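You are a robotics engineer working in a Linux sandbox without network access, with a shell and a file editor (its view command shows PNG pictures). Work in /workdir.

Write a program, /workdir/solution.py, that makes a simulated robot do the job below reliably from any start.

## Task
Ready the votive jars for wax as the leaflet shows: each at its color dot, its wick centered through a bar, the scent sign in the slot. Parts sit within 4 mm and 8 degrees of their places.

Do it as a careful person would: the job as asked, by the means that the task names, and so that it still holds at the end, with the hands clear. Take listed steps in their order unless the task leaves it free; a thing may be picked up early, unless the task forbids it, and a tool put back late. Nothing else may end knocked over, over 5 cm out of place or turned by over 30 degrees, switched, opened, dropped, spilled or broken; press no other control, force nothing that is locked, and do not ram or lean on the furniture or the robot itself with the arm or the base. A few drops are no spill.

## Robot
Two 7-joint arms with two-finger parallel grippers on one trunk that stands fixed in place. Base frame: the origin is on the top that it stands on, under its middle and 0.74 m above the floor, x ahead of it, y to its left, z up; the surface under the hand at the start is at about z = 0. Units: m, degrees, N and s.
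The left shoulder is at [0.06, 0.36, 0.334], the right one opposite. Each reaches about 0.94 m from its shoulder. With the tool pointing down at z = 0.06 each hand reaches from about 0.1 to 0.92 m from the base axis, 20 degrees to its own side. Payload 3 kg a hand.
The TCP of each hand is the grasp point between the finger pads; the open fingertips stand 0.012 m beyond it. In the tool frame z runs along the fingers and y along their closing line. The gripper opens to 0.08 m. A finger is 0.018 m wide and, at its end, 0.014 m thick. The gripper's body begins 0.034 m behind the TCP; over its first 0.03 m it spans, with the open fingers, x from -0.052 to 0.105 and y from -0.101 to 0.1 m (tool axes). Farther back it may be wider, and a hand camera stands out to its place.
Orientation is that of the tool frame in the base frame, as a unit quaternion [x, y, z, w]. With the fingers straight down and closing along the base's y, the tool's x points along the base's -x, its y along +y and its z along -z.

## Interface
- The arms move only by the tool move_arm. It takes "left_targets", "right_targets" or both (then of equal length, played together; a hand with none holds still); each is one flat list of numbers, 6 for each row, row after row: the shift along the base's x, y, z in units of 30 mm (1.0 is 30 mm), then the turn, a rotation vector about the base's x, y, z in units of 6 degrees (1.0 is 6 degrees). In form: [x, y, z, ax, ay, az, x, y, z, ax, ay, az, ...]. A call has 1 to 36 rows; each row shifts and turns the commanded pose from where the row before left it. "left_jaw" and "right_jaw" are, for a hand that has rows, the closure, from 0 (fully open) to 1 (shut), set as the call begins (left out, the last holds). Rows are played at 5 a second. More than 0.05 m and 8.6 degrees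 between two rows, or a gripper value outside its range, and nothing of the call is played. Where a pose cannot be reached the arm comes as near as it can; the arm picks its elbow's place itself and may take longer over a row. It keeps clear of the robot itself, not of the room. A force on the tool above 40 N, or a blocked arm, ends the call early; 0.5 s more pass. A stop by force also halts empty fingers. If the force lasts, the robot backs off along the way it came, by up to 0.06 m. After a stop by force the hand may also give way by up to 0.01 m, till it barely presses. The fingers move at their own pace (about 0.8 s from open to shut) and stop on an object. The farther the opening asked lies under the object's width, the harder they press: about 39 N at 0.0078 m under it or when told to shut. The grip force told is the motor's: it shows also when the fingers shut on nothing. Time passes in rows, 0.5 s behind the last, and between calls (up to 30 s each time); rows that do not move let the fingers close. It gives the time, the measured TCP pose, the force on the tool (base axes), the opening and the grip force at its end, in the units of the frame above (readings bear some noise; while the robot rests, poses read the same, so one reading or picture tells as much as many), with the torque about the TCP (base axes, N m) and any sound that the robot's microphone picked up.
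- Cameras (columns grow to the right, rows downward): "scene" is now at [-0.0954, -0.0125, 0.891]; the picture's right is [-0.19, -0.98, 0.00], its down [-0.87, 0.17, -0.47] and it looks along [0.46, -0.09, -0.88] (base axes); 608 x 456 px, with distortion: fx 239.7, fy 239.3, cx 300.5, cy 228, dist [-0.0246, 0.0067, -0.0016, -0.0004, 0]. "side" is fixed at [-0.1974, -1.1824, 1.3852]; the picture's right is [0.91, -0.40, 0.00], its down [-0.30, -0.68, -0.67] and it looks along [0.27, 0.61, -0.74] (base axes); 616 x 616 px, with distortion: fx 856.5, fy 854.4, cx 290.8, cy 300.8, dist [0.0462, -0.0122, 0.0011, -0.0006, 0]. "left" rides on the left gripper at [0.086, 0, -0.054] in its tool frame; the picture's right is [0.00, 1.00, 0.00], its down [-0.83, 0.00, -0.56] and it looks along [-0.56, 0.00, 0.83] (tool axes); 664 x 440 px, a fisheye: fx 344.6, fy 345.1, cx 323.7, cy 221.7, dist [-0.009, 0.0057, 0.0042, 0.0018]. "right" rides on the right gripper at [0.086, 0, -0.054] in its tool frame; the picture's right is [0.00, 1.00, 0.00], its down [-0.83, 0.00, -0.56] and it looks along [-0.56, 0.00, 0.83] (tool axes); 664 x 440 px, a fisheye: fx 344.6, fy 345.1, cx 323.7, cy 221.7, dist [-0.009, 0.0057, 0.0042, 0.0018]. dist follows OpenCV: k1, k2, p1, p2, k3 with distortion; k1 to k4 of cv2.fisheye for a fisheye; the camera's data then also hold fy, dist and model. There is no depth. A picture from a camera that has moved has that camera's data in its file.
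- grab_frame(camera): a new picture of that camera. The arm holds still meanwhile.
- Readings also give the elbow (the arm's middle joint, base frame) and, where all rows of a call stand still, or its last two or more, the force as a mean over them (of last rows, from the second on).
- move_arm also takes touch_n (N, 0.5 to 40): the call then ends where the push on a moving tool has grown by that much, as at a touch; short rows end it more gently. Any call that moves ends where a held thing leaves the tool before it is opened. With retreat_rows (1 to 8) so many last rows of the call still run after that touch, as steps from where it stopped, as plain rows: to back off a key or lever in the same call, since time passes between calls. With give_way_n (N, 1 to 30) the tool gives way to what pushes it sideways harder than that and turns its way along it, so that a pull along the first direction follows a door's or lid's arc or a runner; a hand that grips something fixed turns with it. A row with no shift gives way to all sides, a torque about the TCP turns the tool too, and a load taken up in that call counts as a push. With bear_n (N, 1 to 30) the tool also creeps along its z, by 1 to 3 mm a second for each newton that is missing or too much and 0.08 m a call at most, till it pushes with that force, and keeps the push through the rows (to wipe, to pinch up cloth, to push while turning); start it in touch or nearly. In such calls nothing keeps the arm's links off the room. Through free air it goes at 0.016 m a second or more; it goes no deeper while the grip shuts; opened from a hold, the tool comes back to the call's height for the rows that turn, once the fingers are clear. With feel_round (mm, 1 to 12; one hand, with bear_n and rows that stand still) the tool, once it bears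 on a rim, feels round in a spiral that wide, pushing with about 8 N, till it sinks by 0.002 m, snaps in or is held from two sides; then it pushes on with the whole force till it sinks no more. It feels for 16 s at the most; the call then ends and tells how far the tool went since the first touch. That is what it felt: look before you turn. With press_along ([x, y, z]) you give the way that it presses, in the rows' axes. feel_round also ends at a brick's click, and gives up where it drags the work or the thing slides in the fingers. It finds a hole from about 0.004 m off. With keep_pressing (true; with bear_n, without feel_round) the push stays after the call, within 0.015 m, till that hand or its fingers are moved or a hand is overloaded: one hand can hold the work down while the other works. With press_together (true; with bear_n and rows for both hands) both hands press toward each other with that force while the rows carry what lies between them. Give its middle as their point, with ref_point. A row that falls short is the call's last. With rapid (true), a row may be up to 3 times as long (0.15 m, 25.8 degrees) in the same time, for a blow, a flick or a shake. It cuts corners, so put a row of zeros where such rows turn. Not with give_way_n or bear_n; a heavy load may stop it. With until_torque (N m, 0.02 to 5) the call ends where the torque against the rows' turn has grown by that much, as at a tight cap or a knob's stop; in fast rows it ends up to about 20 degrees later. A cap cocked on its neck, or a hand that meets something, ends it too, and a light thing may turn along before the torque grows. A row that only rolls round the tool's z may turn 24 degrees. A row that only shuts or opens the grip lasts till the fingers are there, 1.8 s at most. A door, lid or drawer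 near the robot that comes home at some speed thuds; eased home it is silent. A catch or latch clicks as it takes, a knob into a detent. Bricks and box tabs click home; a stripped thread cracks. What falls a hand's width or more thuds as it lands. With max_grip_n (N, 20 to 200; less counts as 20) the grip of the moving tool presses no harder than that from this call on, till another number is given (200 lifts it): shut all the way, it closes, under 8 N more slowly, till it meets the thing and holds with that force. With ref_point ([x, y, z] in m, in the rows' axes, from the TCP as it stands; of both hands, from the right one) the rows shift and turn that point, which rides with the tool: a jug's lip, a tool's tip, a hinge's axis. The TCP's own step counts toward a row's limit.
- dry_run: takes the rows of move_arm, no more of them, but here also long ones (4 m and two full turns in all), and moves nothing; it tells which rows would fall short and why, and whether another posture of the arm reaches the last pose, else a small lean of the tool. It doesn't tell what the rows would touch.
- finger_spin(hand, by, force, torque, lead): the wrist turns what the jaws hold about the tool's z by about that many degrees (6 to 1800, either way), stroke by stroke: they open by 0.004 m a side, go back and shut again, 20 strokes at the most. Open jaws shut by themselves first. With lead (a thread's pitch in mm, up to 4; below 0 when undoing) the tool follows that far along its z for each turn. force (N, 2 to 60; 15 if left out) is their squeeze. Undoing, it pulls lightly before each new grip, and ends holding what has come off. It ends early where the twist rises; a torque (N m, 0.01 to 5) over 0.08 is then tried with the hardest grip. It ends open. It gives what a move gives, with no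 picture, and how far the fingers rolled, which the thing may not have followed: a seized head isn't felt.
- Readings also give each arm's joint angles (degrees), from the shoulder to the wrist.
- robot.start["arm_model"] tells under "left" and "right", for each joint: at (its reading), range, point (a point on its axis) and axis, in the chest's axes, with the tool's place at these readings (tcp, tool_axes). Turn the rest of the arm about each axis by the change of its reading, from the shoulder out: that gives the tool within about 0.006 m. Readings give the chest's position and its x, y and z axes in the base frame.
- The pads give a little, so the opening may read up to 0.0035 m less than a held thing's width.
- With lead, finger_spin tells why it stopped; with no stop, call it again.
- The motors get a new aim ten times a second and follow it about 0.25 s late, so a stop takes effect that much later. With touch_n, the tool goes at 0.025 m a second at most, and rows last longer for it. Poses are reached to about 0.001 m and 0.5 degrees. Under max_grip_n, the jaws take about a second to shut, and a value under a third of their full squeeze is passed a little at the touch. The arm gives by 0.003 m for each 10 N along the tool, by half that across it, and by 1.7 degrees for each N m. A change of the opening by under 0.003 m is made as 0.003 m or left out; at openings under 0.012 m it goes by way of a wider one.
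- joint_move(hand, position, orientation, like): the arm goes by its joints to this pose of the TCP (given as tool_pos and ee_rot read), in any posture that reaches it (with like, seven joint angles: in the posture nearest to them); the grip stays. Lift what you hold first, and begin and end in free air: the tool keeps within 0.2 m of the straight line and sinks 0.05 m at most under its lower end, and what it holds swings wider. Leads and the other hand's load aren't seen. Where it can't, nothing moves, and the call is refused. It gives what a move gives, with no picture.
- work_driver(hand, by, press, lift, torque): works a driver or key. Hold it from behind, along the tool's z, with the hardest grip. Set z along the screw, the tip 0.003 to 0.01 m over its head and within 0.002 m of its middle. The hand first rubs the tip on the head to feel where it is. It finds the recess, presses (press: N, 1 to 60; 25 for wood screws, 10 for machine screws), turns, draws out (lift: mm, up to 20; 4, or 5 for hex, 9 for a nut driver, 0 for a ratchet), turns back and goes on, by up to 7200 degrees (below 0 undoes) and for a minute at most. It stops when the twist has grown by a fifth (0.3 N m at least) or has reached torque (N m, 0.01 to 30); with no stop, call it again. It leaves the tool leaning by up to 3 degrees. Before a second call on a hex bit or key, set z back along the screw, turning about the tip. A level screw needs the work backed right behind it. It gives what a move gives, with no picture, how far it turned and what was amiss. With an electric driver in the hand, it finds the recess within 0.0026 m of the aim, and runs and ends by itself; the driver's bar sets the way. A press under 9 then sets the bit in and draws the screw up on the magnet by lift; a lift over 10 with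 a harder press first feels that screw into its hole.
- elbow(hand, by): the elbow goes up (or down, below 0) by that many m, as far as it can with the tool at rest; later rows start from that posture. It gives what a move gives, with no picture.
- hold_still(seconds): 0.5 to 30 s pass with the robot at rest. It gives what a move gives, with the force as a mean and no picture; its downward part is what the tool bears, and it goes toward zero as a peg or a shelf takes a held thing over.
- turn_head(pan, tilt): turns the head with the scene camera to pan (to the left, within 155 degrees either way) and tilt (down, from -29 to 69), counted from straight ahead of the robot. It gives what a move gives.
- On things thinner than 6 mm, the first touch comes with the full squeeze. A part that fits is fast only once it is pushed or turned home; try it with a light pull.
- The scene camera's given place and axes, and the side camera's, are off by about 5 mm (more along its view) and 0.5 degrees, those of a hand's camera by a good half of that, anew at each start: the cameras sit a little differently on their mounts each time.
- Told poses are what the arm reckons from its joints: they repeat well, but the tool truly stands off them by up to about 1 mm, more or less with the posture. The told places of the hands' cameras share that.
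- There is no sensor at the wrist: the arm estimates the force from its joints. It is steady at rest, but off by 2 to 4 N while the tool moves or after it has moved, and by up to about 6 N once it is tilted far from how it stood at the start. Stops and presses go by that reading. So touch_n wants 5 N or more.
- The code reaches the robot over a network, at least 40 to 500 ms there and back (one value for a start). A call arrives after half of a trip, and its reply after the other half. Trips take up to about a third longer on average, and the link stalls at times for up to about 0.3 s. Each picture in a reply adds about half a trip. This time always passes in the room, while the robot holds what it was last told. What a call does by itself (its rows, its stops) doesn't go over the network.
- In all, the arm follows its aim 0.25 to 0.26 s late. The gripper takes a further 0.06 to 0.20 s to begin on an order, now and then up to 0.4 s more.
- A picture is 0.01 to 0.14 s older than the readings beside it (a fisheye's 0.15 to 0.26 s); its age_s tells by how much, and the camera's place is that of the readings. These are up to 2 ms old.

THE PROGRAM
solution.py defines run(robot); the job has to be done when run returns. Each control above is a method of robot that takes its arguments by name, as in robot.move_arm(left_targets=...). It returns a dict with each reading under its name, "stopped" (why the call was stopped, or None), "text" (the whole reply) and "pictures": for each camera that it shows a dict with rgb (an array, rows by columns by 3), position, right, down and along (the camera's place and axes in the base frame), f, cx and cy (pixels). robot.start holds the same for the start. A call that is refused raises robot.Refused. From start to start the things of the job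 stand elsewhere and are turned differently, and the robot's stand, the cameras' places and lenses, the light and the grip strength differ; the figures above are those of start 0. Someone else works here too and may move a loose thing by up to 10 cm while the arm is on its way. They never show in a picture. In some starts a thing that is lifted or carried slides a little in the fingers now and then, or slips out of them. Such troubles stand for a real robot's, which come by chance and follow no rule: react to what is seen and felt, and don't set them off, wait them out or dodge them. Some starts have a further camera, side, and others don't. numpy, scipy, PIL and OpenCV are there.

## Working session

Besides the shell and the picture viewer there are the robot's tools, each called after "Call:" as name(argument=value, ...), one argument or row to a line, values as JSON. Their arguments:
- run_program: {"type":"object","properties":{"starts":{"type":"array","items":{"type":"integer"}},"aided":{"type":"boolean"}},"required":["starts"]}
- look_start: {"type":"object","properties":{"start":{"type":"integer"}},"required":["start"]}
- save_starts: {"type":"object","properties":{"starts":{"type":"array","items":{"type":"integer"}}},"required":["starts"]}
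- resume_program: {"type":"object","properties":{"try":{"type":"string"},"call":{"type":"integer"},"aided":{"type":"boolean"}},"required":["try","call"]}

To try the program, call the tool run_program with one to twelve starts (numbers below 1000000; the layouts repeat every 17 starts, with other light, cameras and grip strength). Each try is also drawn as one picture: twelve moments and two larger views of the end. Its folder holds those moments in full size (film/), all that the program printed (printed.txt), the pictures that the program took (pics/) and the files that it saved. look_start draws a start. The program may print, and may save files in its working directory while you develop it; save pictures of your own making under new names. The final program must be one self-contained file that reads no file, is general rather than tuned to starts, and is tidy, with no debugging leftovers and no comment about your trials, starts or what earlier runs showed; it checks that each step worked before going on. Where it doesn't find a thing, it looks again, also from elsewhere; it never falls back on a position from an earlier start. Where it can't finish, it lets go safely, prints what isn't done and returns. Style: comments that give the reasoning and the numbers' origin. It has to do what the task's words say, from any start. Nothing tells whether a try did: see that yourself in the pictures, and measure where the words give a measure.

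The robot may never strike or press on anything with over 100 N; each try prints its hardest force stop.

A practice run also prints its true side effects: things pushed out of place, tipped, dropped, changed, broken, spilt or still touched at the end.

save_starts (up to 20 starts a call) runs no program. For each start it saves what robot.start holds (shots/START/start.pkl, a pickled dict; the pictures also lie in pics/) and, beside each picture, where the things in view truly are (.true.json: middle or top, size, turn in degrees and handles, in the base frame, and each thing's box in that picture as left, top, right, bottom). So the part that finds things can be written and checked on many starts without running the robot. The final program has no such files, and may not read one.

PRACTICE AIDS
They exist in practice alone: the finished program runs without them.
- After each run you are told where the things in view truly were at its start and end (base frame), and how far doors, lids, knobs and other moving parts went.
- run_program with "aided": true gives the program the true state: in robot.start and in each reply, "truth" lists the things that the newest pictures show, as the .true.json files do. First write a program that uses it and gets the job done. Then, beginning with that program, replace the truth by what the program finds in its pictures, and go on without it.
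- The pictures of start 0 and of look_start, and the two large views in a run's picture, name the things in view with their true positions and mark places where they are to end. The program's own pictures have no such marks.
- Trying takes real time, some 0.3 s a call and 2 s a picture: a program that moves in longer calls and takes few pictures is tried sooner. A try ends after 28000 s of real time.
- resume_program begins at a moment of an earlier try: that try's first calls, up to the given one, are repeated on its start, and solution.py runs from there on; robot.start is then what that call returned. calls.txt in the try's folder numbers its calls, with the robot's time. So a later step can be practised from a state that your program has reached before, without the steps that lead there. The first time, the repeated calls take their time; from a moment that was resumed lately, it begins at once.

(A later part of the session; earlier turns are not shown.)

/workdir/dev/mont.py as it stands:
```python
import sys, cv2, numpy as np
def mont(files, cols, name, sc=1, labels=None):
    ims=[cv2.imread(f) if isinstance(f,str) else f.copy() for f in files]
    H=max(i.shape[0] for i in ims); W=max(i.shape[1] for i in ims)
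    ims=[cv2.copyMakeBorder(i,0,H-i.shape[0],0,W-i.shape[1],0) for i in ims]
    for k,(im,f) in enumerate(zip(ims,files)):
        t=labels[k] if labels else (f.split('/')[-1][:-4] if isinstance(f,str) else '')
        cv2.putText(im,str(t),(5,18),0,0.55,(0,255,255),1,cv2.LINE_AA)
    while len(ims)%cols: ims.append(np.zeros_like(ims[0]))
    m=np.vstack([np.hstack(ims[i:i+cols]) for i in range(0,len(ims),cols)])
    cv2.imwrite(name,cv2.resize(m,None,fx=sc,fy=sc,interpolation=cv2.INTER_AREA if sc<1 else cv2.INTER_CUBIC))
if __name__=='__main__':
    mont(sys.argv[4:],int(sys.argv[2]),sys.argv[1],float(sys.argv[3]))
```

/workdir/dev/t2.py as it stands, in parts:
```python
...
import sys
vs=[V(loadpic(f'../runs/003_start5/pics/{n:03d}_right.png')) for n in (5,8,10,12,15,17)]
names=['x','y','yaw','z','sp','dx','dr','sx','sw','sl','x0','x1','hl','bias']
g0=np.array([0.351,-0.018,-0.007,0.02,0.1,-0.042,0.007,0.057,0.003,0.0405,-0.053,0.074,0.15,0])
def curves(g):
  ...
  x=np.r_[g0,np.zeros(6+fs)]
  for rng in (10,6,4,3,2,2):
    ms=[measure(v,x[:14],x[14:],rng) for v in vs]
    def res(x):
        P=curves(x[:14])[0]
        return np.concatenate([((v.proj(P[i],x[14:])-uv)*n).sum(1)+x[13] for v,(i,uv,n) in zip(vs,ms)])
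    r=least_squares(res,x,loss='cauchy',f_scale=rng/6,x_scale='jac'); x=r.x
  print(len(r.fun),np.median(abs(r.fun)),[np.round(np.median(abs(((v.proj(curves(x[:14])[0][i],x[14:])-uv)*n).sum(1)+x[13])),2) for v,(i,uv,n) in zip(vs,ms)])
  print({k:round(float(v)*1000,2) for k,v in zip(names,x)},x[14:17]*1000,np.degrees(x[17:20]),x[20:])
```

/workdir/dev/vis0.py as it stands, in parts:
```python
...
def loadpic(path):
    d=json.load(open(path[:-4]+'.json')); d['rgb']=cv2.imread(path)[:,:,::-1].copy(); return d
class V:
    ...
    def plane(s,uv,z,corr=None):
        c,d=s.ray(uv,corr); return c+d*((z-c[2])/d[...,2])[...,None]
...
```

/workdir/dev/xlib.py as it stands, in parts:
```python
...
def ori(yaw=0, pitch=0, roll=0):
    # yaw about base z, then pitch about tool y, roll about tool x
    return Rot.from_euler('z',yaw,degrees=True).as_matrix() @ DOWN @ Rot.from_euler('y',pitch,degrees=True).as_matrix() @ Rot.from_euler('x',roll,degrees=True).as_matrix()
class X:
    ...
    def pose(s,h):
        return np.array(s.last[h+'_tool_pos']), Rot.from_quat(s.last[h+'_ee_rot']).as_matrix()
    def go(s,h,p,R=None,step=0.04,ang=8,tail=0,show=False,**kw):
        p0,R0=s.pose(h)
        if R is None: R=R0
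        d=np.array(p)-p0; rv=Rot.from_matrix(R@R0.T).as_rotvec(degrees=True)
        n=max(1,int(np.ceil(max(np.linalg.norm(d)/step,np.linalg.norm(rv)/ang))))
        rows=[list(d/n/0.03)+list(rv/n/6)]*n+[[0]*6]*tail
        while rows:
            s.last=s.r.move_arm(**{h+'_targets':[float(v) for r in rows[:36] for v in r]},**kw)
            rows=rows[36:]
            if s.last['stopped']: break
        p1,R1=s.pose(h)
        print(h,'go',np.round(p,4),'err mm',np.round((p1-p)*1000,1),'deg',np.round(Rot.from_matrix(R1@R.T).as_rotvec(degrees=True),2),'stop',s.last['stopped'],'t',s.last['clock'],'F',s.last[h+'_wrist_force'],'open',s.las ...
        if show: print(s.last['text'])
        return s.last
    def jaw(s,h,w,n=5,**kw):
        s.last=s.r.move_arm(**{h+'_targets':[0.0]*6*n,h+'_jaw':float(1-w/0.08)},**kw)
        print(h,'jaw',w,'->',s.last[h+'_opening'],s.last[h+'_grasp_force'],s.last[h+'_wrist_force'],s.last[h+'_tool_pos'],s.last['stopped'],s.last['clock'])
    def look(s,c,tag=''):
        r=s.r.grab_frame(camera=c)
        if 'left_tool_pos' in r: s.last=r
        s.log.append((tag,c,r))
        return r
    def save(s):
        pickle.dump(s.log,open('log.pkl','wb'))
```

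```bash
cd /workdir/dev && python3 - <<'EOF'
s=open('xlib.py').read()
s=s.replace("""        r=s.r.grab_frame(camera=c)
        if 'left_tool_pos' in r: s.last=r
        s.log.append((tag,c,r))""","""        s.last=s.r.hold_still(seconds=0.6)
        r=s.r.grab_frame(camera=c)
        s.log.append((tag,c,r['pictures'][c],{k:v for k,v in s.last.items() if k not in('pictures','text')}))""")
s=s.replace(", 'pics',list(s.last.get('pictures',{})))",")")
s+='''
def aim(cam,target,down):
    """tool pose that puts the hand camera at cam looking at target, picture's down near `down`"""
    cam=np.array(cam,float); a=np.array(target)-cam; a/=np.linalg.norm(a)
    d=np.array(down,float); d-=a*(d@a); d/=np.linalg.norm(d); r=np.cross(d,a)
    M=np.array([[0,1,0],[-0.827,0,-0.562],[-0.562,0,0.827]]).T
    R=np.array([r,d,a]).T@M.T; u,_,vt=np.linalg.svd(R); R=u@vt
    return cam-R@[0.086,0,-0.054],R
'''
open('xlib.py','w').write(s)
EOF
cat > e2.py <<'EOF'
def run(robot):
    x=X(robot)
    x.go('left',[0.40,0.42,0.33])
    x.look('scene')
    T=[0.37,-0.01,0.02]
    def calib(h,sg):
        for cam,dn in [([0.33,-0.01,0.33],[1,0,0]),([0.33,-0.01,0.20],[1,0,0]),([0.25,-0.01,0.20],[1,0,0]),([0.36,0.07,0.2],[1,-1.2,0]),([0.36,-0.09,0.2],[1,1.2,0]),([0.37,-0.01,0.25],[0.1,-sg,0]),([0.25,-0.15*1,0.25],[1,0.5,0])]:
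            p,R=aim(cam,T,dn); x.go(h,p,R); x.look(h,'tray')
        x.go(h,[0.37,-0.01,0.10],ori()); x.look(h,'tray')
        x.go(h,[0.37,-0.01,0.25],ori())
    calib('right',-1)
    x.go('right',[0.547,-0.39,0.25],ori(-3))
    calib('left',1)
    # bar
    x.jaw('right',0.04)
    x.go('right',[0.547,-0.39,0.06]); x.look('right','bar')
    x.go('right',[0.547,-0.39,0.018],step=0.02); x.look('right','bar')
    x.jaw('right',0.0,max_grip_n=20,n=8); x.look('right','bar')
    x.go('right',[0.547,-0.39,0.25]); x.look('right','bar')
    x.go('right',[0.40,-0.10,0.30],ori(0,0,-80))
    print(x.pose('right'))
    x.go('left',[0.35,0.25,0.3])
    p,R=aim([0.36,0.02,0.28],[0.40,-0.10,0.30],[0,0,1]); x.go('left',p,R); x.look('left','barunder')
    p,R=aim([0.30,-0.04,0.26],[0.40,-0.10,0.30],[0.3,0,1]); x.go('left',p,R); x.look('left','barunder')
    x.go('left',[0.35,0.25,0.3],ori())
    x.go('right',[0.40,-0.10,0.20],ori(0,0,0))
    p,R=aim([0.40,0.06,0.19],[0.40,-0.10,0.19],[0,0,1]); x.go('left',p,R); x.look('left','barside')
    x.go('left',[0.35,0.25,0.3],ori())
    x.save()
EOF
cat xlib.py e2.py > ../solution.py; python3 -c "
from xlib import *
print(ori(0,0,-80)[:,2], ori(0,0,80)[:,2], ori(0,30)[:,2])
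print(aim([0.36,0.02,0.28],[0.40,-0.10,0.30],[0,0,1]))
print(aim([0.40,0.06,0.19],[0.40,-0.10,0.19],[0,0,1]))
print(aim([0.33,-0.01,0.20],[.37,-.01,.02],[1,0,0]))"
```

```text
[ 0.          0.98480775 -0.17364818] [ 0.         -0.98480775 -0.17364818] [-0.5        0.        -0.8660254]
(array([ 0.38703458, -0.06110374,  0.33480251]), array([[-1.34711980e-01,  9.48683298e-01,  2.86099078e-01],
       [ 4.04135941e-01,  3.16227766e-01, -8.58297234e-01],
       [-9.04724723e-01, -2.89321831e-16, -4.25996686e-01]]))
(array([ 0.4       , -0.03300056,  0.23077863]), array([[ 0.00000000e+00,  1.00000000e+00,  1.81828349e-17],
       [ 5.62063798e-01,  4.86206855e-17, -8.27093880e-01],
       [-8.27093880e-01,  2.02848169e-16, -5.62063798e-01]]))
(array([ 0.38998222, -0.01      ,  0.11806019]), array([[-0.9293271 ,  0.        , -0.36925755],
       [ 0.        ,  1.        ,  0.        ],
       [ 0.36925755,  0.        , -0.9293271 ]]))
```

```bash
cd /workdir/dev && python3 - <<'EOF'
s=open('e2.py').read()
s=s.replace("aim([0.36,0.02,0.28],[0.40,-0.10,0.30],[0,0,1])","aim([0.39,0.06,0.275],[0.40,-0.10,0.33],[0,0,1])")
s=s.replace("aim([0.30,-0.04,0.26],[0.40,-0.10,0.30],[0.3,0,1])","aim([0.36,0.04,0.21],[0.40,-0.10,0.32],[0,0,1])")
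s=s.replace("aim([0.40,0.06,0.19],[0.40,-0.10,0.19],[0,0,1])","aim([0.40,0.13,0.19],[0.40,-0.10,0.19],[0,0,1])")
open('e2.py','w').write(s)
EOF
cat xlib.py e2.py > ../solution.py
```

```text
(no output)
```

Call:
run_program(
  starts=[4],
)

```text
start 4: the program ran to its end; ended at 118 s after 81 calls; force stops 0; side effects: none; picture: runs/004_start4/film.png
truly, at the start (base frame, m): amber votive jar middle [0.233, 0.163, 0.031], turned -153.0 degrees; tabbed wick middle [0.229, -0.251, 0.045], turned -54.0 degrees; wick bar middle [0.354, -0.253, 0.007], turned -5.0 degrees; green votive jar middle [0.441, 0.281, 0.031], turned -145.0 degrees; tabbed wick middle [0.171, -0.226, 0.045], turned -71.0 degrees; wick bar middle [0.332, -0.348, 0.007], turned 12.0 degrees; blue votive jar middle [0.257, 0.293, 0.031], turned -28.0 degrees; tabbed wick middle [0.331, -0.397, 0.045], turned -124.0 degrees; wick bar middle [0.547, -0.39, 0.007], turned 177.0 degrees; scent sign middle [0.463, -0.292, 0.038], turned -88.0 degrees; leaflet middle [0.595, 0.003, 0.133], turned -98.0 degrees; sign block middle [0.463, -0.292, 0.013], turned -88.0 degrees; scent oil tin middle [0.699, -0.52, 0.055], turned 0.0 degrees
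truly, at the end (base frame, m): amber votive jar middle [0.233, 0.163, 0.031], turned -153.0 degrees; tabbed wick middle [0.229, -0.251, 0.045], turned -54.0 degrees; wick bar middle [0.354, -0.253, 0.007], turned -5.0 degrees; green votive jar middle [0.441, 0.281, 0.031], turned -145.0 degrees; tabbed wick middle [0.171, -0.226, 0.045], turned -71.0 degrees; wick bar middle [0.332, -0.348, 0.007], turned 12.0 degrees; blue votive jar middle [0.257, 0.293, 0.031], turned -28.0 degrees; tabbed wick middle [0.331, -0.397, 0.045], turned -124.0 degrees; wick bar middle [0.469, -0.437, 0.007], turned -179.0 degrees; scent sign middle [0.463, -0.292, 0.038], turned -88.0 degrees; leaflet middle [0.595, 0.003, 0.133], turned -98.0 degrees; sign block middle [0.463, -0.292, 0.013], turned -88.0 degrees
.005  0.1288] err mm [-1.2 -0.4  0.3] deg [-0.13  0.32  0.03] stop None t 53.7 F [-2.1, 0.4, -1.1] open 0.08 0.2
left go [ 0.3918 -0.025   0.1288] err mm [ 0.  -0.9 -0.8] deg [ 0.27 -0.   -0.09] stop None t 58.7 F [-1.6, 1.3, -1.6] open 0.08 0.0
left go [ 0.3741 -0.0506  0.157 ] err mm [-0.5 -0.7  1.1] deg [-0.2  -0.09 -0.22] stop None t 64.4 F [0.7, -0.3, -1.1] open 0.08 0.0
left go [ 0.3208 -0.0972  0.1999] err mm [-0.6 -0.1 -0.6] deg [-0.17  0.16  0.17] stop None t 69.6 F [-0.2, 0.3, -1.9] open 0.08 0.1
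left go [ 0.37 -0.01  0.1 ] err mm [-0.3 -0.1  0.1] deg [ 0.    0.11 -0.46] stop None t 72.7 F [-0.6, 0.5, 0.2] open 0.08 0.0
left go [ 0.37 -0.01  0.25] err mm [ 0.2  0.2 -0.2] deg [-0.23  0.11 -0.11] stop None t 75.8 F [-0.4, -0.4, -1.2] open 0.08 0.0
right jaw 0.04 -> 0.0402 0.1 [0.7, 0.6, 0.8] [0.5481, -0.3897, 0.249] None 78.7
right go [ 0.547 -0.39   0.06 ] err mm [ 0.1  0.1 -0.1] deg [0.   0.11 0.  ] stop None t 80.4 F [-0.3, 0.0, 0.3] open 0.0402 0.0
right go [ 0.547 -0.39   0.018] err mm [0.6 0.  0.6] deg [0. 0. 0.] stop None t 83.3 F [1.1, -0.2, 0.5] open 0.0402 0.0
right jaw 0.0 -> 0.0 0.0 [1.1, 0.0, 0.5] [0.5472, -0.3901, 0.0184] None 89.0
right go [ 0.547 -0.39   0.25 ] err mm [-0.6  0.   0.9] deg [-0.11  0.    0.  ] stop None t 92.5 F [0.3, -0.2, -0.5] open 0.0 0.0
right go [ 0.4 -0.1  0.3] err mm [ 0.7 -0.4  0.4] deg [-0.23  0.13 -0.34] stop None t 96.8 F [0.8, -1.0, -1.2] open 0.0 0.1
(array([ 0.4007, -0.1004,  0.3004]), array([[-0.99997998,  0.00332272,  0.00538442],
       [ 0.00588883,  0.17754559,  0.98409496],
       [ 0.0023139 ,  0.98410697, -0.1775616 ]]))
left go [0.35 0.25 0.3 ] err mm [-0.5 -0.5  0.2] deg [0. 0. 0.] stop None t 99.1 F [0.1, 0.1, -1.3] open 0.08 0.1
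left go [ 0.3947 -0.0146  0.3438] err mm [-0.1 -0.9 -1.1] deg [-0.14 -0.07 -0.06] stop None t 102.6 F [-1.7, 1.6, 1.7] open 0.08 0.0
left go [ 0.3736 -0.0077  0.2986] err mm [ 6.9 -1.6 15.3] deg [ 5.87  1.   -4.44] stop None t 105.8 F [-2.2, -0.5, 1.5] open 0.08 0.1
left go [0.35 0.25 0.3 ] err mm [  29.3 -258.3   14. ] deg [-58.19 -71.39 -62.09] stop None t 108.3 F [-2.4, -0.7, 1.5] open 0.08 0.0
right go [ 0.4 -0.1  0.2] err mm [-0.8  0.5 -0.1] deg [0.   0.34 0.34] stop None t 111.0 F [0.4, 0.8, 0.1] open 0.0 0.0
left go [0.4    0.037  0.2308] err mm [-0.1  0.4 -0.2] deg [-0.01  0.07 -0.22] stop None t 112.7 F [-2.7, 0.4, 0.8] open 0.08 0.1
left go [0.35 0.25 0.3 ] err mm [ 0.2  0.7 -0.2] deg [-0.11  0.    0.34] stop None t 117.9 F [-0.1, -1.4, -0.5] open 0.08 0.0
```

```bash
cd /workdir; cut -c1-200 runs/004_start4/printed.txt | head -14; ls runs/004_start4/pics | grep png | tr '\n' ' '; cat > dev/logm.py <<'EOF'
import sys,pickle
from mont import mont
L=pickle.load(open(sys.argv[1]+'/log.pkl','rb'))
ids=[int(a) for a in sys.argv[4:]] or range(len(L))
mont([L[i][2]['rgb'][:,:,::-1].copy() for i in ids],int(sys.argv[2]),'/workdir/v/m.png',float(sys.argv[3]),[f'{i} {L[i][0]} {L[i][1]}' for i in ids])
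EOF
python3 dev/logm.py runs/004_start4 5 0.6
```

```text
left go [0.4  0.42 0.33] err mm [-0.2  0.  -0.6] deg [-0.11  0.    0.  ] stop None t 2.8 F [0.5, 0.1, -0.9] open 0.08 0.0
right go [ 0.3823 -0.01    0.243 ] err mm [-0.3  0.6 -0.2] deg [ 0.14 -0.25  0.08] stop None t 7.1 F [1.0, -1.2, 0.1] open 0.08 0.0
right go [ 0.39   -0.01    0.1181] err mm [0.2 0.1 0.3] deg [-0.09  0.12  0.13] stop None t 10.2 F [0.2, 0.4, -0.5] open 0.08 0.1
right go [ 0.3355 -0.01    0.1452] err mm [-0.2 -0.2 -0.1] deg [ 0.11 -0.28 -0.46] stop None t 13.0 F [1.7, 0.2, -0.2] open 0.08 0.0
right go [0.3918 0.005  0.1288] err mm [ 0.1 -0.4 -0.3] deg [-0.05  0.16  0.17] stop None t 16.7 F [0.8, -0.1, 0.8] open 0.08 0.1
right go [ 0.3918 -0.025   0.1288] err mm [ 0.2 -0.2 -0.3] deg [ 0.33  0.17 -0.06] stop None t 21.6 F [1.0, 0.9, -0.4] open 0.08 0.0
right go [0.3741 0.0306 0.157 ] err mm [ 0.7 -0.4 -0.5] deg [-0.42 -0.21  0.01] stop None t 25.2 F [1.8, -0.2, 0.3] open 0.08 0.1
right go [ 0.3208 -0.0972  0.1999] err mm [-1.   0.3  0.2] deg [ 0.4  -0.28  0.08] stop None t 29.6 F [1.6, 1.2, -0.4] open 0.08 0.0
right go [ 0.37 -0.01  0.1 ] err mm [-0.3  0.6 -0.4] deg [-0.11  0.11 -0.23] stop None t 32.7 F [0.9, -0.2, 1.1] open 0.08 0.1
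right go [ 0.37 -0.01  0.25] err mm [-0.3 -0.1  0.7] deg [-0.34 -0.23 -0.11] stop None t 35.8 F [1.8, 0.4, -1.4] open 0.08 0.1
right go [ 0.547 -0.39   0.25 ] err mm [ 1.   1.6 -1. ] deg [0.12 0.11 0.14] stop None t 39.4 F [0.5, 0.1, 0.6] open 0.08 0.0
left go [ 0.3823 -0.01    0.243 ] err mm [ 0.8  1.6 -0.3] deg [ 0.08 -0.02 -0.14] stop None t 43.1 F [-2.5, 0.7, -1.2] open 0.08 0.1
left go [ 0.39   -0.01    0.1181] err mm [-0.4 -0.7  0.9] deg [-0.13  0.12 -0.09] stop None t 46.2 F [-1.6, 1.3, -1.2] open 0.08 0.2
left go [ 0.3355 -0.01    0.1452] err mm [-0.1 -0.3 -0.4] deg [ 0.   -0.05  0.34] stop None t 49.2 F [0.5, 0.4, -0.5] open 0.08 0.0
000_left.png 000_right.png 000_scene.png 000_side.png 003_scene.png 006_right.png 010_right.png 013_right.png 017_right.png 021_right.png 024_right.png 028_right.png 031_right.png 038_left.png 041_left.png 045_left.png 049_left.png 053_left.png 057_left.png 061_left.png 064_left.png 070_right.png 074_right.png 078_right.png 081_right.png 088_left.png 091_left.png 098_left.png 
```

View /workdir/v/m.png

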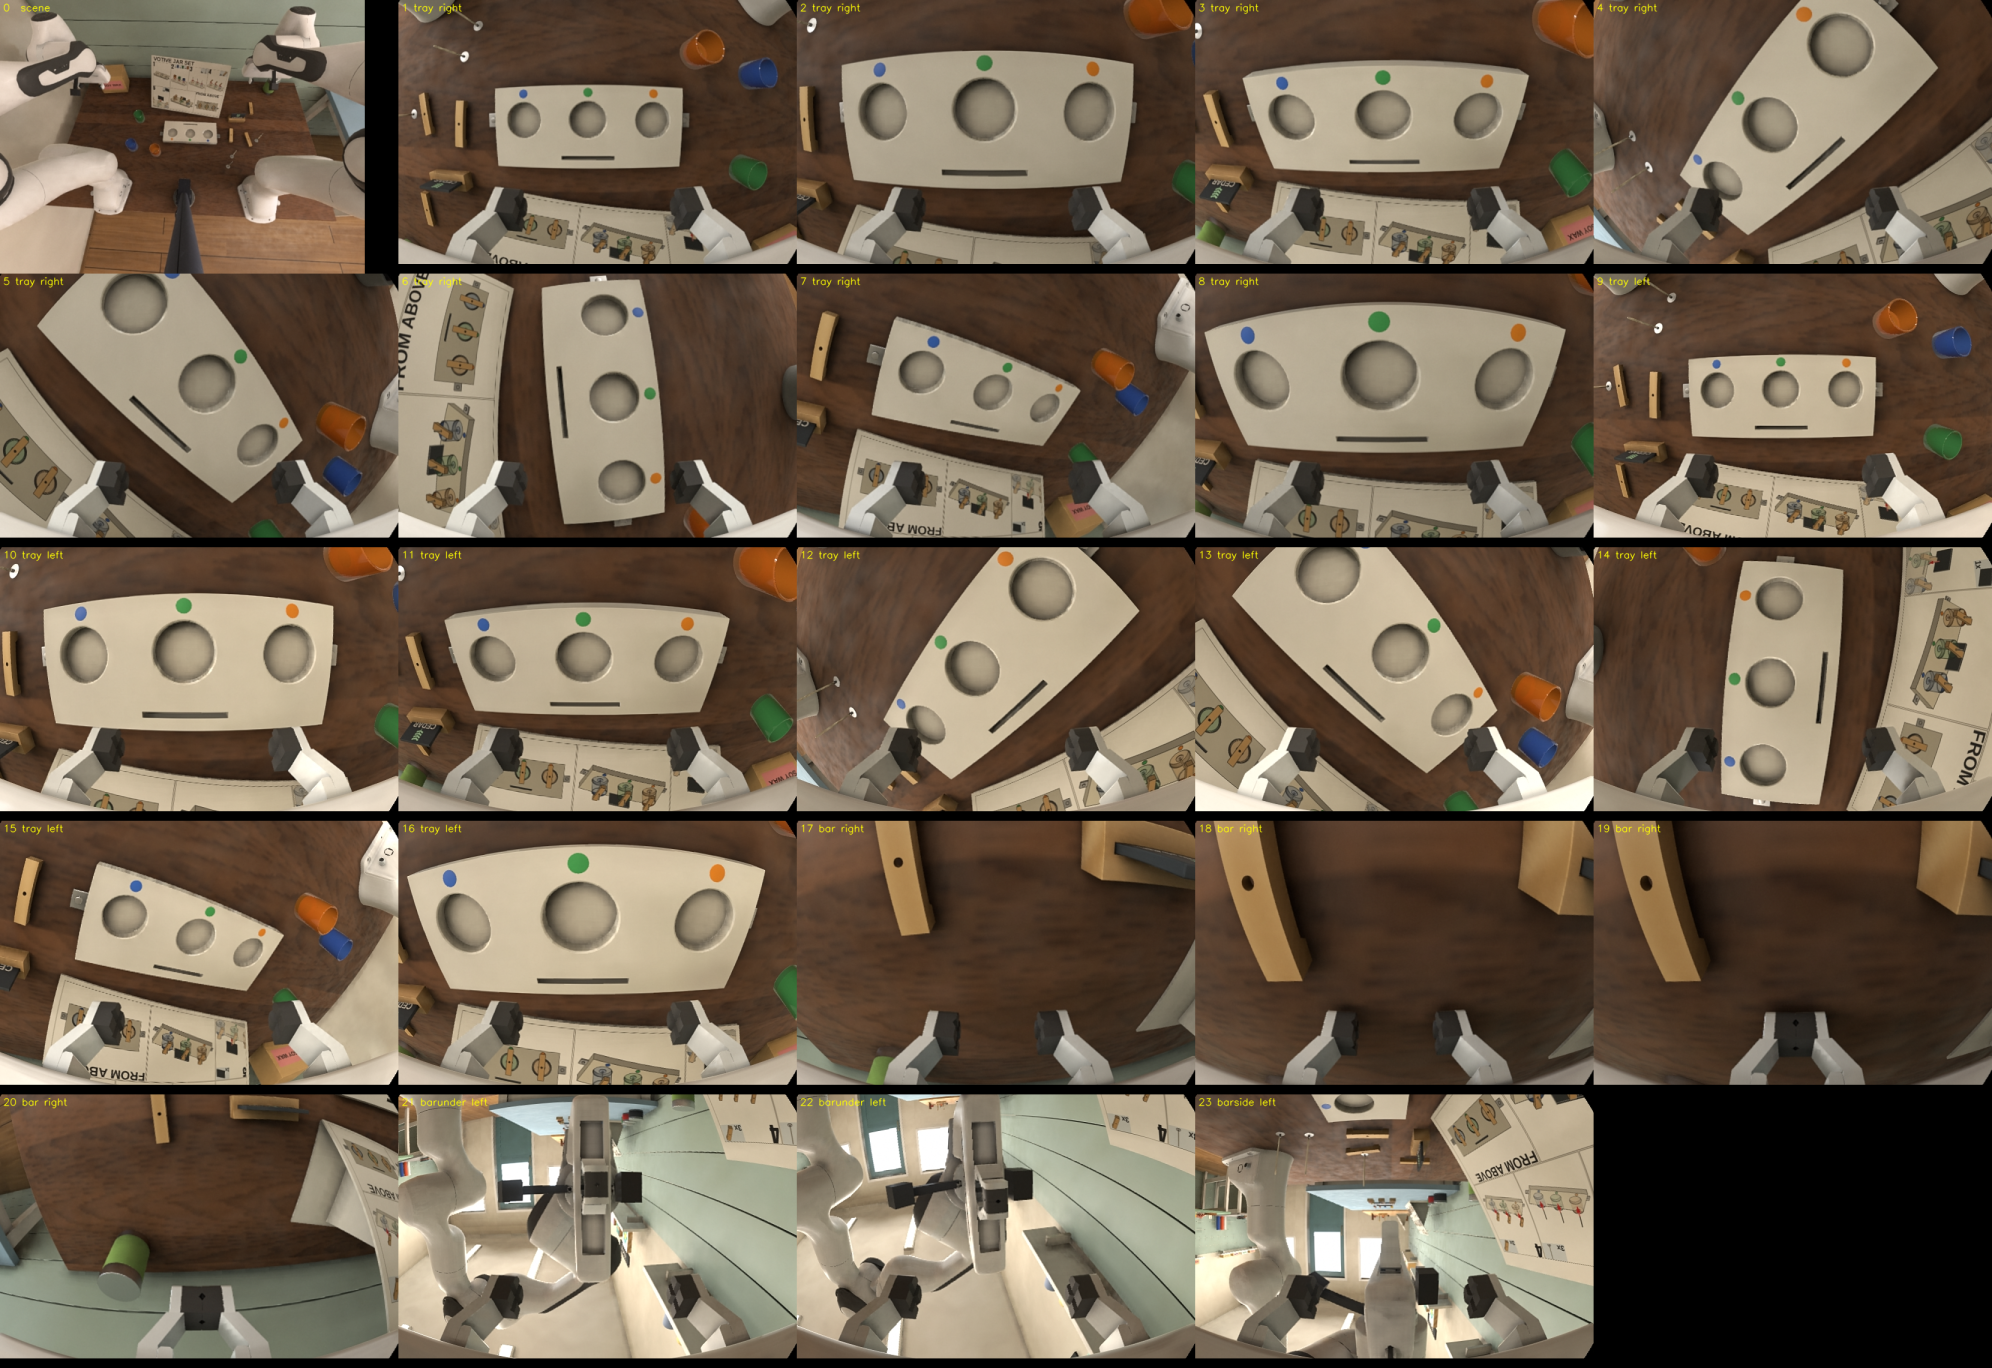

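```bash
cd /workdir/dev; python3 - <<'EOF'
s=open('t2.py').read()
s=s.replace("vs=[V(loadpic(f'../runs/003_start5/pics/{n:03d}_right.png')) for n in (5,8,10,12,15,17)]","""L=pickle.load(open('../runs/004_start4/log.pkl','rb'))
vs=[V(l[2]) for l in L if l[0]=='tray' and l[1]==sys.argv[1]]
print(vs[1].plane(np.array([(984-797)/.6,63/.6]),0.02),vs[1].plane(np.array([(879-797)/.6,70/.6]),0.02))
for l in L:
    if l[0]=='tray' and l[1]==sys.argv[1]:
        v=V(l[2]); Rt=Rot.from_quat(l[3][l[1]+'_ee_rot']).as_matrix(); print(np.round(Rt.T@(v.c-l[3][l[1]+'_tool_pos'])*1000,1),np.round(Rot.from_matrix(Rt.T@v.R).as_euler('xyz',degrees=True),2),end=' | ')
print()""")
s=s.replace("g0=np.array([0.351,-0.018,-0.007,0.02,0.1,-0.042,0.007,0.057,0.003,0.0405,-0.053,0.074,0.15,0])","g0=np.array([0.355,-0.012,0.035,0.022,0.1,-0.042,0.007,0.058,0.003,0.041,-0.053,0.074,0.15,0])")
s=s.replace("for v,(i,uv,n) in zip(vs,ms)])\n    r=","for v,(i,uv,n) in zip(vs,ms)]+[[(x[5]+0.042)*1e5]])\n    r=")
s=s.replace("(10,6,4,3,2,2)","(20,14,10,6,4,3,2,2)").replace("[np.round(np.median","[float(np.round(np.median").replace("x[13])),2) for","x[13])),2)) for")
open('t3.py','w').write(s)
EOF
python3 t3.py right; python3 t3.py left
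```

```text
[ 0.30782997 -0.01586954  0.02      ] [ 0.30809615 -0.11786508  0.02      ]
[ 86.8   0.6 -55.3] [-3.424e+01 -2.000e-02  9.003e+01] | [ 86.7   0.7 -54.9] [-3.417e+01  1.000e-02  8.999e+01] | [ 86.3   0.5 -55.3] [-3.420e+01 -2.000e-02  8.997e+01] | [ 87.1  -0.2 -55. ] [-34.2    0.09  89.97] | [ 86.2   0.6 -55.1] [-3.426e+01  2.000e-02  9.001e+01] | [ 86.5   0.4 -55.3] [-3.429e+01  2.000e-02  9.000e+01] | [ 86.2   0.9 -55.2] [-3.424e+01 -7.000e-02  8.994e+01] | [ 86.4   0.6 -55.3] [-3.418e+01  1.000e-02  8.998e+01] | 
1682 0.164969226520984 [0.18, 0.19, 0.29, 0.12, 0.13, 0.18, 0.15, 0.12]
{'x': 350.23, 'y': -19.12, 'yaw': 8.8, 'z': 23.24, 'sp': 100.18, 'dx': -42.0, 'dr': 7.05, 'sx': 57.64, 'sw': 3.19, 'sl': 41.06, 'x0': -52.83, 'x1': 73.98, 'hl': 149.92, 'bias': 344.19} [-3.76982199  0.23965369 -0.08428763] [-0.01859153  0.10739523 -0.4912152 ] []
1682 0.16669752220474723 [0.18, 0.2, 0.29, 0.12, 0.13, 0.18, 0.16, 0.12]
{'x': 350.18, 'y': -19.13, 'yaw': 8.73, 'z': 23.27, 'sp': 100.25, 'dx': -42.0, 'dr': 7.06, 'sx': 57.71, 'sw': 3.2, 'sl': 41.1, 'x0': -52.83, 'x1': 74.05, 'hl': 150.05, 'bias': 358.06} [-3.77204946  0.24792644 -0.01495241] [-0.01765495  0.10690807 -0.48798177] [-0.00109101]
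[ 0.30747407 -0.01508463  0.02      ] [ 0.3075003  -0.11659653  0.02      ]
[ 86.3   0.7 -53.6] [-3.411e+01 -3.000e-02  9.001e+01] | [ 86.4   0.7 -53.7] [-3.416e+01  5.000e-02  8.988e+01] | [ 86.5   0.8 -53.4] [-3.427e+01  4.000e-02  8.998e+01] | [ 87.3   0.7 -53.5] [-3.417e+01  2.000e-02  8.996e+01] | [ 86.    0.2 -53.7] [-3.423e+01  2.000e-02  9.001e+01] | [ 87.4   0.3 -52.8] [-3.422e+01 -2.000e-02  8.998e+01] | [ 86.1   0.8 -53.3] [-34.14   0.    90.06] | [ 86.6   0.8 -53.3] [-34.25   0.    90.02] | 
1646 0.15334627702641196 [0.16, 0.16, 0.15, 0.14, 0.12, 0.16, 0.17, 0.15]
{'x': 350.32, 'y': -19.23, 'yaw': 3.16, 'z': 21.75, 'sp': 100.17, 'dx': -42.0, 'dr': 7.02, 'sx': 67.27, 'sw': -6.56, 'sl': 33.69, 'x0': -52.84, 'x1': 73.77, 'hl': 149.84, 'bias': 237.44} [-0.91966873  4.08111454 -0.46585885] [-0.37374748 -0.12064879 -0.04532761] []
1643 0.15288541584957738 [0.16, 0.16, 0.15, 0.15, 0.12, 0.16, 0.17, 0.14]
{'x': 350.22, 'y': -19.23, 'yaw': 2.86, 'z': 21.79, 'sp': 100.32, 'dx': -42.0, 'dr': 7.04, 'sx': 67.42, 'sw': -6.56, 'sl': 41.34, 'x0': -52.85, 'x1': 73.92, 'hl': 150.1, 'bias': 260.26} [-0.92033814  4.10202345 -0.30610127] [-0.3715603  -0.1214737  -0.02992888] [-0.00219095]
```

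```bash
cd /workdir/dev && cat > e3.py <<'EOF'
def find(x,name,near):
    tr=x.r.grab_frame(camera='side')['truth']
    t=min([t for t in tr if t['name']==name],key=lambda t:np.linalg.norm(np.array(t['centre'][:2])-near[:2]))
    print('truth',t['name'],t['centre'],t['yaw'],t['tilt']); return t
def run(robot):
    x=X(robot)
    x.go('left',[0.40,0.35,0.33])
    x.go('right',[0.467,-0.413,0.25],ori(-9))
    for i in range(5):
        r=robot.hold_still(seconds=0.5); p=robot.grab_frame(camera='right')['pictures']['right']
        print(r['clock'],r['right_tool_pos'],r['right_ee_rot'],r['right_joint angles'],p['position'],p['along'],p['right'])
    # are rows relative to the commanded pose?
    for i in range(4):
        r=robot.move_arm(right_targets=[0.01,0,0,0,0,0]+[0]*12); p=robot.grab_frame(camera='right')['pictures']['right']
        print(r['clock'],r['right_tool_pos'],r['right_ee_rot'],p['position'])
    for i in range(4):
        r=robot.move_arm(right_targets=[0]*12); p=robot.grab_frame(camera='right')['pictures']['right']
        print(r['clock'],r['right_tool_pos'],r['right_ee_rot'],p['position'])
    x.last=r
    x.jaw('right',0.04)
    x.go('right',[0.467,-0.413,0.11])
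    t=find(x,'wick bar',np.array([0.467,-0.413])); c=t['centre']; yaw=(t['yaw']+90)%180-90
    x.go('right',[c[0],c[1],0.11],ori(yaw)); x.look('right','bar')
    x.go('right',[c[0],c[1],0.05],ori(yaw)); x.look('right','bar')
    x.go('right',[c[0],c[1],0.018],ori(yaw),step=0.02); x.look('right','bar')
    x.jaw('right',0.0,max_grip_n=20,n=8); x.look('right','bar')
    x.go('right',[c[0],c[1],0.25]); x.look('right','bar')
    x.go('right',[0.40,-0.10,0.30],ori(0,0,-80))
    x.go('left',[0.35,0.25,0.3])
    p,R=aim([0.39,0.06,0.275],[0.40,-0.10,0.33],[0,0,1]); x.go('left',p,R); x.look('left','barunder'); x.look('right','bar')
    x.go('right',[0.40,-0.10,0.30],ori(0,0,-50)); x.look('left','barunder')
    x.go('right',[0.40,-0.11,0.27],ori(0,0,0)); x.look('left','barside')
    x.go('right',[c[0],c[1],0.25],ori(yaw))
    x.go('right',[c[0],c[1],0.019],step=0.02)
    x.jaw('right',0.03)
    x.go('right',[c[0],c[1],0.2])
    # wick
    x.go('right',[0.266,-0.172,0.2],ori(45,20))
    x.go('right',[0.266,-0.172,0.12],ori(45,20))
    t=find(x,'tabbed wick',np.array([0.266,-0.172])); c=t['centre']
    x.go('right',[c[0],c[1],0.12],ori(45,20)); x.look('right','wick')
    x.go('right',[c[0],c[1],0.082],step=0.02); x.look('right','wick')
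    x.jaw('right',0.0,max_grip_n=20,n=8); x.look('right','wick')
    x.go('right',[c[0],c[1],0.2]); x.look('right','wick')
    x.go('right',[0.40,-0.11,0.33],ori(0,20)); x.look('left','wickside');x.look('right','wick')
    x.go('right',[c[0],c[1],0.2],ori(45,20))
    x.go('right',[c[0],c[1],0.0825],step=0.02)
    x.jaw('right',0.03); x.look('right','wick')
    x.go('right',[c[0],c[1],0.2])
    x.go('right',[0.45,-0.35,0.3],ori())
    # jar
    x.go('left',[0.35,0.25,0.3],ori())
    x.go('left',[0.535,0.245,0.14])
    t=find(x,'green votive jar',np.array([0.535,0.245])); c=t['centre']
    x.go('left',[c[0],c[1],0.14]); x.look('left','jar')
    x.go('left',[c[0]+0.03,c[1],0.12],ori(0,25)); x.look('left','jar')
    x.go('left',[c[0],c[1],0.09],ori()); x.look('left','jar')
    x.go('left',[c[0],c[1],0.05]); x.look('left','jar')
    x.jaw('left',0.0,max_grip_n=20,n=8); x.look('left','jar')
    x.go('left',[c[0],c[1],0.2]); x.look('left','jar')
    x.go('left',[0.40,0.12,0.27])
    x.jaw('right',0.08)
    p,R=aim([0.40,-0.08,0.25],[0.40,0.12,0.27],[0,0,1]); x.go('right',p,R); x.look('right','jarside')
    x.go('left',[0.40,0.12,0.27],ori(0,0,60)); x.look('right','jarside')
    x.save()
EOF
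cat xlib.py e3.py > ../solution.py
```

```text
(no output)
```

Call:
run_program(
  starts=[3],
  aided=true,
)

```text
start 3: the program ran to its end; ended at 135 s after 119 calls; force stops 2, the hardest at 57 N; side effects: votive green is still touched; picture: runs/005_start3/film.png
truly, at the start (base frame, m): amber votive jar middle [0.2, 0.231, 0.031], turned 97.0 degrees; tabbed wick middle [0.266, -0.172, 0.045], turned -83.0 degrees; wick bar middle [0.348, -0.226, 0.007], turned 19.0 degrees; green votive jar middle [0.535, 0.245, 0.031], turned 94.0 degrees; tabbed wick middle [0.21, -0.3, 0.045], turned -118.0 degrees; wick bar middle [0.354, -0.309, 0.007], turned 13.0 degrees; blue votive jar middle [0.438, 0.325, 0.031], turned 43.0 degrees; tabbed wick middle [0.263, -0.235, 0.045], turned -86.0 degrees; wick bar middle [0.467, -0.413, 0.007], turned -9.0 degrees; scent sign middle [0.458, -0.292, 0.038], turned -70.0 degrees; scent oil tin middle [0.699, -0.52, 0.055], turned 0.0 degrees; sign block middle [0.458, -0.292, 0.013], turned -70.0 degrees; leaflet middle [0.625, -0.106, 0.133], turned -96.0 degrees; soy wax box middle [0.689, 0.48, 0.07], turned -84.0 degrees
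truly, at the end (base frame, m): amber votive jar middle [0.2, 0.231, 0.031], turned 97.0 degrees; tabbed wick middle [0.266, -0.172, 0.045], turned -81.0 degrees; wick bar middle [0.348, -0.226, 0.007], turned 19.0 degrees; green votive jar middle [0.4, 0.104, 0.26], turned 99.0 degrees; tabbed wick middle [0.21, -0.3, 0.045], turned -118.0 degrees; wick bar middle [0.354, -0.309, 0.007], turned 13.0 degrees; blue votive jar middle [0.438, 0.325, 0.031], turned 43.0 degrees; tabbed wick middle [0.263, -0.235, 0.045], turned -86.0 degrees; wick bar middle [0.467, -0.413, 0.007], turned -9.0 degrees; scent sign middle [0.459, -0.293, 0.038], turned -70.0 degrees; leaflet middle [0.625, -0.106, 0.133], turned -96.0 degrees; sign block middle [0.458, -0.292, 0.013], turned -70.0 degrees
 -0.1718, 0.0815] None 79.2
right go [ 0.266 -0.172  0.2  ] err mm [-0.5 -0.3 -0.1] deg [0. 0. 0.] stop None t 81.9 F [2.5, -0.2, -1.7] open 0.0033 20.5
right go [ 0.4  -0.11  0.33] err mm [-33.5 -18.2 -33.4] deg [-0.55 -0.32 11.41] stop stopped in row 6 (left hand): the force on the tool passed its limit at 40 N (the readings are from after the stop); the commanded pose is now the measured one t 85.1 F [0.9, 0.1, -0.3] open 0.003 20.2
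right go [ 0.266 -0.172  0.2  ] err mm [-0.1 -0.5  0. ] deg [0.18 0.04 0.13] stop None t 89.6 F [0.6, -0.9, -1.3] open 0.003 20.4
right go [ 0.266  -0.172   0.0825] err mm [0.  0.5 0. ] deg [-0.01 -0.03 -0.15] stop None t 91.5 F [1.7, -0.3, 0.8] open 0.003 20.7
right jaw 0.03 -> 0.03 0.0 [1.6, -0.3, 0.8] [0.2659, -0.1715, 0.0826] None 93.5
right go [ 0.266 -0.172  0.2  ] err mm [0. 0. 0.] deg [ 0.15 -0.06 -0.01] stop None t 96.3 F [0.9, 0.4, -0.1] open 0.03 0.0
right go [ 0.45 -0.35  0.3 ] err mm [ 0.2 -0.6  0.2] deg [ 0.23  0.11 -0.11] stop None t 98.5 F [0.8, 0.4, -1.0] open 0.03 0.0
left go [0.35 0.25 0.3 ] err mm [0.3 1.2 0.7] deg [ 0.23 -0.11  0.  ] stop None t 102.0 F [-1.3, 2.1, 0.7] open 0.0799 0.0
left go [0.535 0.245 0.14 ] err mm [ 0.1 -0.6 -1.2] deg [ 0.    0.57 -0.11] stop None t 104.0 F [-1.9, 0.1, -1.3] open 0.0799 0.1
truth green votive jar [0.535, 0.245, 0.031] 94.0 0
left go [0.535 0.245 0.14 ] err mm [ 0.3 -0.5  0.5] deg [-0.11 -0.23  0.11] stop None t 105.0 F [-1.3, -0.8, -0.6] open 0.0799 0.1
left go [0.565 0.245 0.12 ] err mm [-0.2  0.4  0.2] deg [-0.27 -0.4  -0.17] stop None t 107.9 F [1.6, -0.1, 0.8] open 0.0799 0.0
left go [0.535 0.245 0.09 ] err mm [ 0.  -0.2  0.1] deg [-0.11  0.11  0.11] stop None t 110.8 F [1.0, -0.8, -0.1] open 0.0799 0.1
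left go [0.535 0.245 0.05 ] err mm [0.2 0.2 0.1] deg [0. 0. 0.] stop None t 113.2 F [-1.5, 0.3, 1.0] open 0.0799 0.0
left jaw 0.0 -> 0.0536 18.0 [-1.2, 0.3, 1.2] [0.535, 0.245, 0.0502] None 118.1
left go [0.535 0.245 0.2  ] err mm [-0.1 -0.2  0.1] deg [0. 0. 0.] stop None t 120.9 F [0.0, 1.9, -0.1] open 0.0536 18.0
left go [0.4  0.12 0.27] err mm [-0.5 -0.4 -0.1] deg [0. 0. 0.] stop None t 124.0 F [-0.6, 1.0, -1.9] open 0.0536 18.0
right jaw 0.08 -> 0.0799 0.1 [0.2, 0.8, -0.6] [0.45, -0.35, 0.3001] None 126.2
right go [0.4    0.0085 0.2998] err mm [-0.3  0.3  0.4] deg [ 0.07 -0.1  -0.15] stop None t 129.8 F [0.2, -1.6, 2.6] open 0.0799 0.0
left go [0.4  0.12 0.27] err mm [-0.4 -0.2 -0.5] deg [-0.1  0.   0. ] stop None t 133.5 F [0.1, -0.2, 1.0] open 0.0536 17.2
```

```bash
cd /workdir; cut -c1-260 runs/005_start3/printed.txt | sed -n 3,42p; python3 dev/logm.py runs/005_start3 5 0.6
```

```text
5.5 [0.467, -0.4124, 0.2503] [0.08, 0.997, 0.001, 0.0] [-4.1, -17.1, -3.4, 150.3, -1.3, 46.7, 2.7] [ 0.3817 -0.3985  0.3055] [ 0.5545 -0.0883 -0.8275] [0.1587 0.9873 0.0011]
6.9 [0.467, -0.4124, 0.2504] [0.08, 0.997, 0.001, 0.0] [-4.1, -17.1, -3.4, 150.3, -1.3, 46.7, 2.7] [ 0.3817 -0.3984  0.3055] [ 0.5545 -0.0883 -0.8275] [0.1586 0.9873 0.0011]
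8.2 [0.467, -0.4124, 0.2504] [0.08, 0.997, 0.001, 0.0] [-4.1, -17.1, -3.4, 150.3, -1.3, 46.7, 2.7] [ 0.3817 -0.3985  0.3055] [ 0.5545 -0.0883 -0.8275] [0.1587 0.9873 0.0011]
9.5 [0.467, -0.4124, 0.2504] [0.08, 0.997, 0.001, 0.0] [-4.1, -17.1, -3.4, 150.3, -1.3, 46.7, 2.7] [ 0.3817 -0.3984  0.3055] [ 0.5545 -0.0883 -0.8275] [0.1586 0.9873 0.0011]
10.8 [0.467, -0.4124, 0.2504] [0.08, 0.997, 0.001, 0.0] [-4.1, -17.1, -3.4, 150.3, -1.3, 46.7, 2.7] [ 0.3817 -0.3985  0.3055] [ 0.5545 -0.0883 -0.8275] [0.1587 0.9873 0.0011]
12.3 [0.467, -0.4124, 0.2503] [0.08, 0.997, 0.001, 0.0] [ 0.3817 -0.3984  0.3055]
13.7 [0.467, -0.4124, 0.2503] [0.08, 0.997, 0.001, 0.0] [ 0.3817 -0.3984  0.3055]
15.1 [0.4678, -0.4127, 0.2501] [0.08, 0.997, 0.001, 0.0] [ 0.3829 -0.3983  0.3055]
16.6 [0.4678, -0.4127, 0.2501] [0.08, 0.997, 0.001, 0.0] [ 0.3829 -0.3983  0.3055]
17.8 [0.4678, -0.4127, 0.2501] [0.08, 0.997, 0.001, 0.0] [ 0.3829 -0.3983  0.3055]
19.0 [0.4678, -0.4127, 0.2501] [0.08, 0.997, 0.001, 0.0] [ 0.3829 -0.3983  0.3055]
20.2 [0.4678, -0.4127, 0.2501] [0.08, 0.997, 0.001, 0.0] [ 0.3829 -0.3983  0.3055]
21.4 [0.4678, -0.4127, 0.2501] [0.08, 0.997, 0.001, 0.0] [ 0.3829 -0.3983  0.3055]
right jaw 0.04 -> 0.04 0.1 [0.9, -0.5, 1.0] [0.4678, -0.4127, 0.2501] None 23.7
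right go [ 0.467 -0.413  0.11 ] err mm [ 0.2 -0.4  0.1] deg [-0.   -0.    0.11] stop None t 25.1 F [0.5, -1.0, 0.7] open 0.04 0.0
truth wick bar [0.467, -0.413, 0.007] -9.0 0
right go [ 0.467 -0.413  0.11 ] err mm [ 0.1 -0.3 -0.4] deg [ 0.11 -0.01 -0.06] stop None t 26.1 F [0.7, -1.2, 0.7] open 0.04 0.1
right go [ 0.467 -0.413  0.05 ] err mm [ 0.6  0.7 -0.4] deg [-0.32  0.26  0.28] stop None t 28.6 F [0.9, -0.2, 0.8] open 0.04 0.1
right go [ 0.467 -0.413  0.018] err mm [-0.1  0.7 15.1] deg [ 0.36  0.2  -0.18] stop stopped in row 2 (right hand): the force on the tool passed its limit at 57 N (the readings are from after the stop); the commanded pose is now the measured one t 31.1 F [0.5,
right jaw 0.0 -> 0.0 14.7 [0.5, -0.6, 0.7] [0.4668, -0.4121, 0.0333] None 36.2
right go [ 0.467 -0.413  0.25 ] err mm [-0.9  0.4  0.4] deg [0. 0. 0.] stop None t 39.6 F [1.4, -2.5, 0.0] open 0.0 14.1
right go [ 0.4 -0.1  0.3] err mm [ 1.3 -0.4 -0.1] deg [-0.14 -0.07  0.09] stop None t 43.8 F [-1.0, -1.1, -0.5] open 0.0 13.8
left go [0.35 0.25 0.3 ] err mm [-0.2  0.6  0.1] deg [-0.11  0.    0.  ] stop None t 45.8 F [0.7, -1.5, -0.9] open 0.0799 0.0
left go [ 0.3947 -0.0146  0.3438] err mm [-1.2  0.1 -1.4] deg [-0.08 -0.32 -0.38] stop None t 49.2 F [-1.4, 0.7, 0.2] open 0.0799 0.1
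right go [ 0.4 -0.1  0.3] err mm [-0.7 -0.2  0.1] deg [-0.1   0.15 -0.31] stop None t 53.5 F [-0.4, 0.9, 1.5] open 0.0 14.4
right go [ 0.4  -0.11  0.27] err mm [ 0.5  0.  -0.1] deg [-0.11  0.    0.11] stop None t 57.0 F [1.5, -1.1, 0.9] open 0.0 14.1
right go [ 0.467 -0.413  0.25 ] err mm [-0.9 -0.3 -0.9] deg [-0.25 -0.21  0.05] stop None t 60.8 F [0.4, -1.0, 0.9] open 0.0 14.4
right go [ 0.467 -0.413  0.019] err mm [ 4.5  0.5 10.4] deg [ 2.6  -0.55  0.23] stop None t 63.8 F [-2.0, 0.7, 24.4] open 0.0 14.5
right jaw 0.03 -> 0.03 0.1 [0.4, -1.3, 22.9] [0.4714, -0.413, 0.029] None 65.9
right go [ 0.467 -0.413  0.2  ] err mm [-3.9  0.5 -9.5] deg [-2.92  0.92 -0.11] stop None t 67.6 F [0.1, -0.7, -0.7] open 0.03 0.2
right go [ 0.266 -0.172  0.2  ] err mm [ 0.3 -0.6  0.2] deg [-0.29 -0.28  0.23] stop None t 69.9 F [-0.1, -1.2, -0.3] open 0.03 0.1
right go [ 0.266 -0.172  0.12 ] err mm [ 0.3  0.9 -0.8] deg [0.26 0.44 0.07] stop None t 71.1 F [0.8, 0.1, 0.5] open 0.03 0.1
truth tabbed wick [0.266, -0.172, 0.045] -83.0 0
right go [ 0.266 -0.172  0.12 ] err mm [-0.6 -0.6  0.7] deg [ 0.09 -0.14 -0.09] stop None t 72.1 F [2.1, -0.5, -0.5] open 0.03 0.2
right go [ 0.266 -0.172  0.082] err mm [ 0.6  0.3 -0.7] deg [-0.1   0.2  -0.12] stop None t 74.6 F [2.0, -1.1, 0.2] open 0.03 0.1
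right jaw 0.0 -> 0.0033 19.8 [1.8, -0.9, 0.3] [0.2666, -0.1718, 0.0815] None 79.2
right go [ 0.266 -0.172  0.2  ] err mm [-0.5 -0.3 -0.1] deg [0. 0. 0.] stop None t 81.9 F [2.5, -0.2, -1.7] open 0.0033 20.5
right go [ 0.4  -0.11  0.33] err mm [-33.5 -18.2 -33.4] deg [-0.55 -0.32 11.41] stop stopped in row 6 (left hand): the force on the tool passed its limit at 40 N (the readings are from after the stop); the commanded pose is now the measured one t 85.1 F [0.9, 
right go [ 0.266 -0.172  0.2  ] err mm [-0.1 -0.5  0. ] deg [0.18 0.04 0.13] stop None t 89.6 F [0.6, -0.9, -1.3] open 0.003 20.4
right go [ 0.266  -0.172   0.0825] err mm [0.  0.5 0. ] deg [-0.01 -0.03 -0.15] stop None t 91.5 F [1.7, -0.3, 0.8] open 0.003 20.7
```

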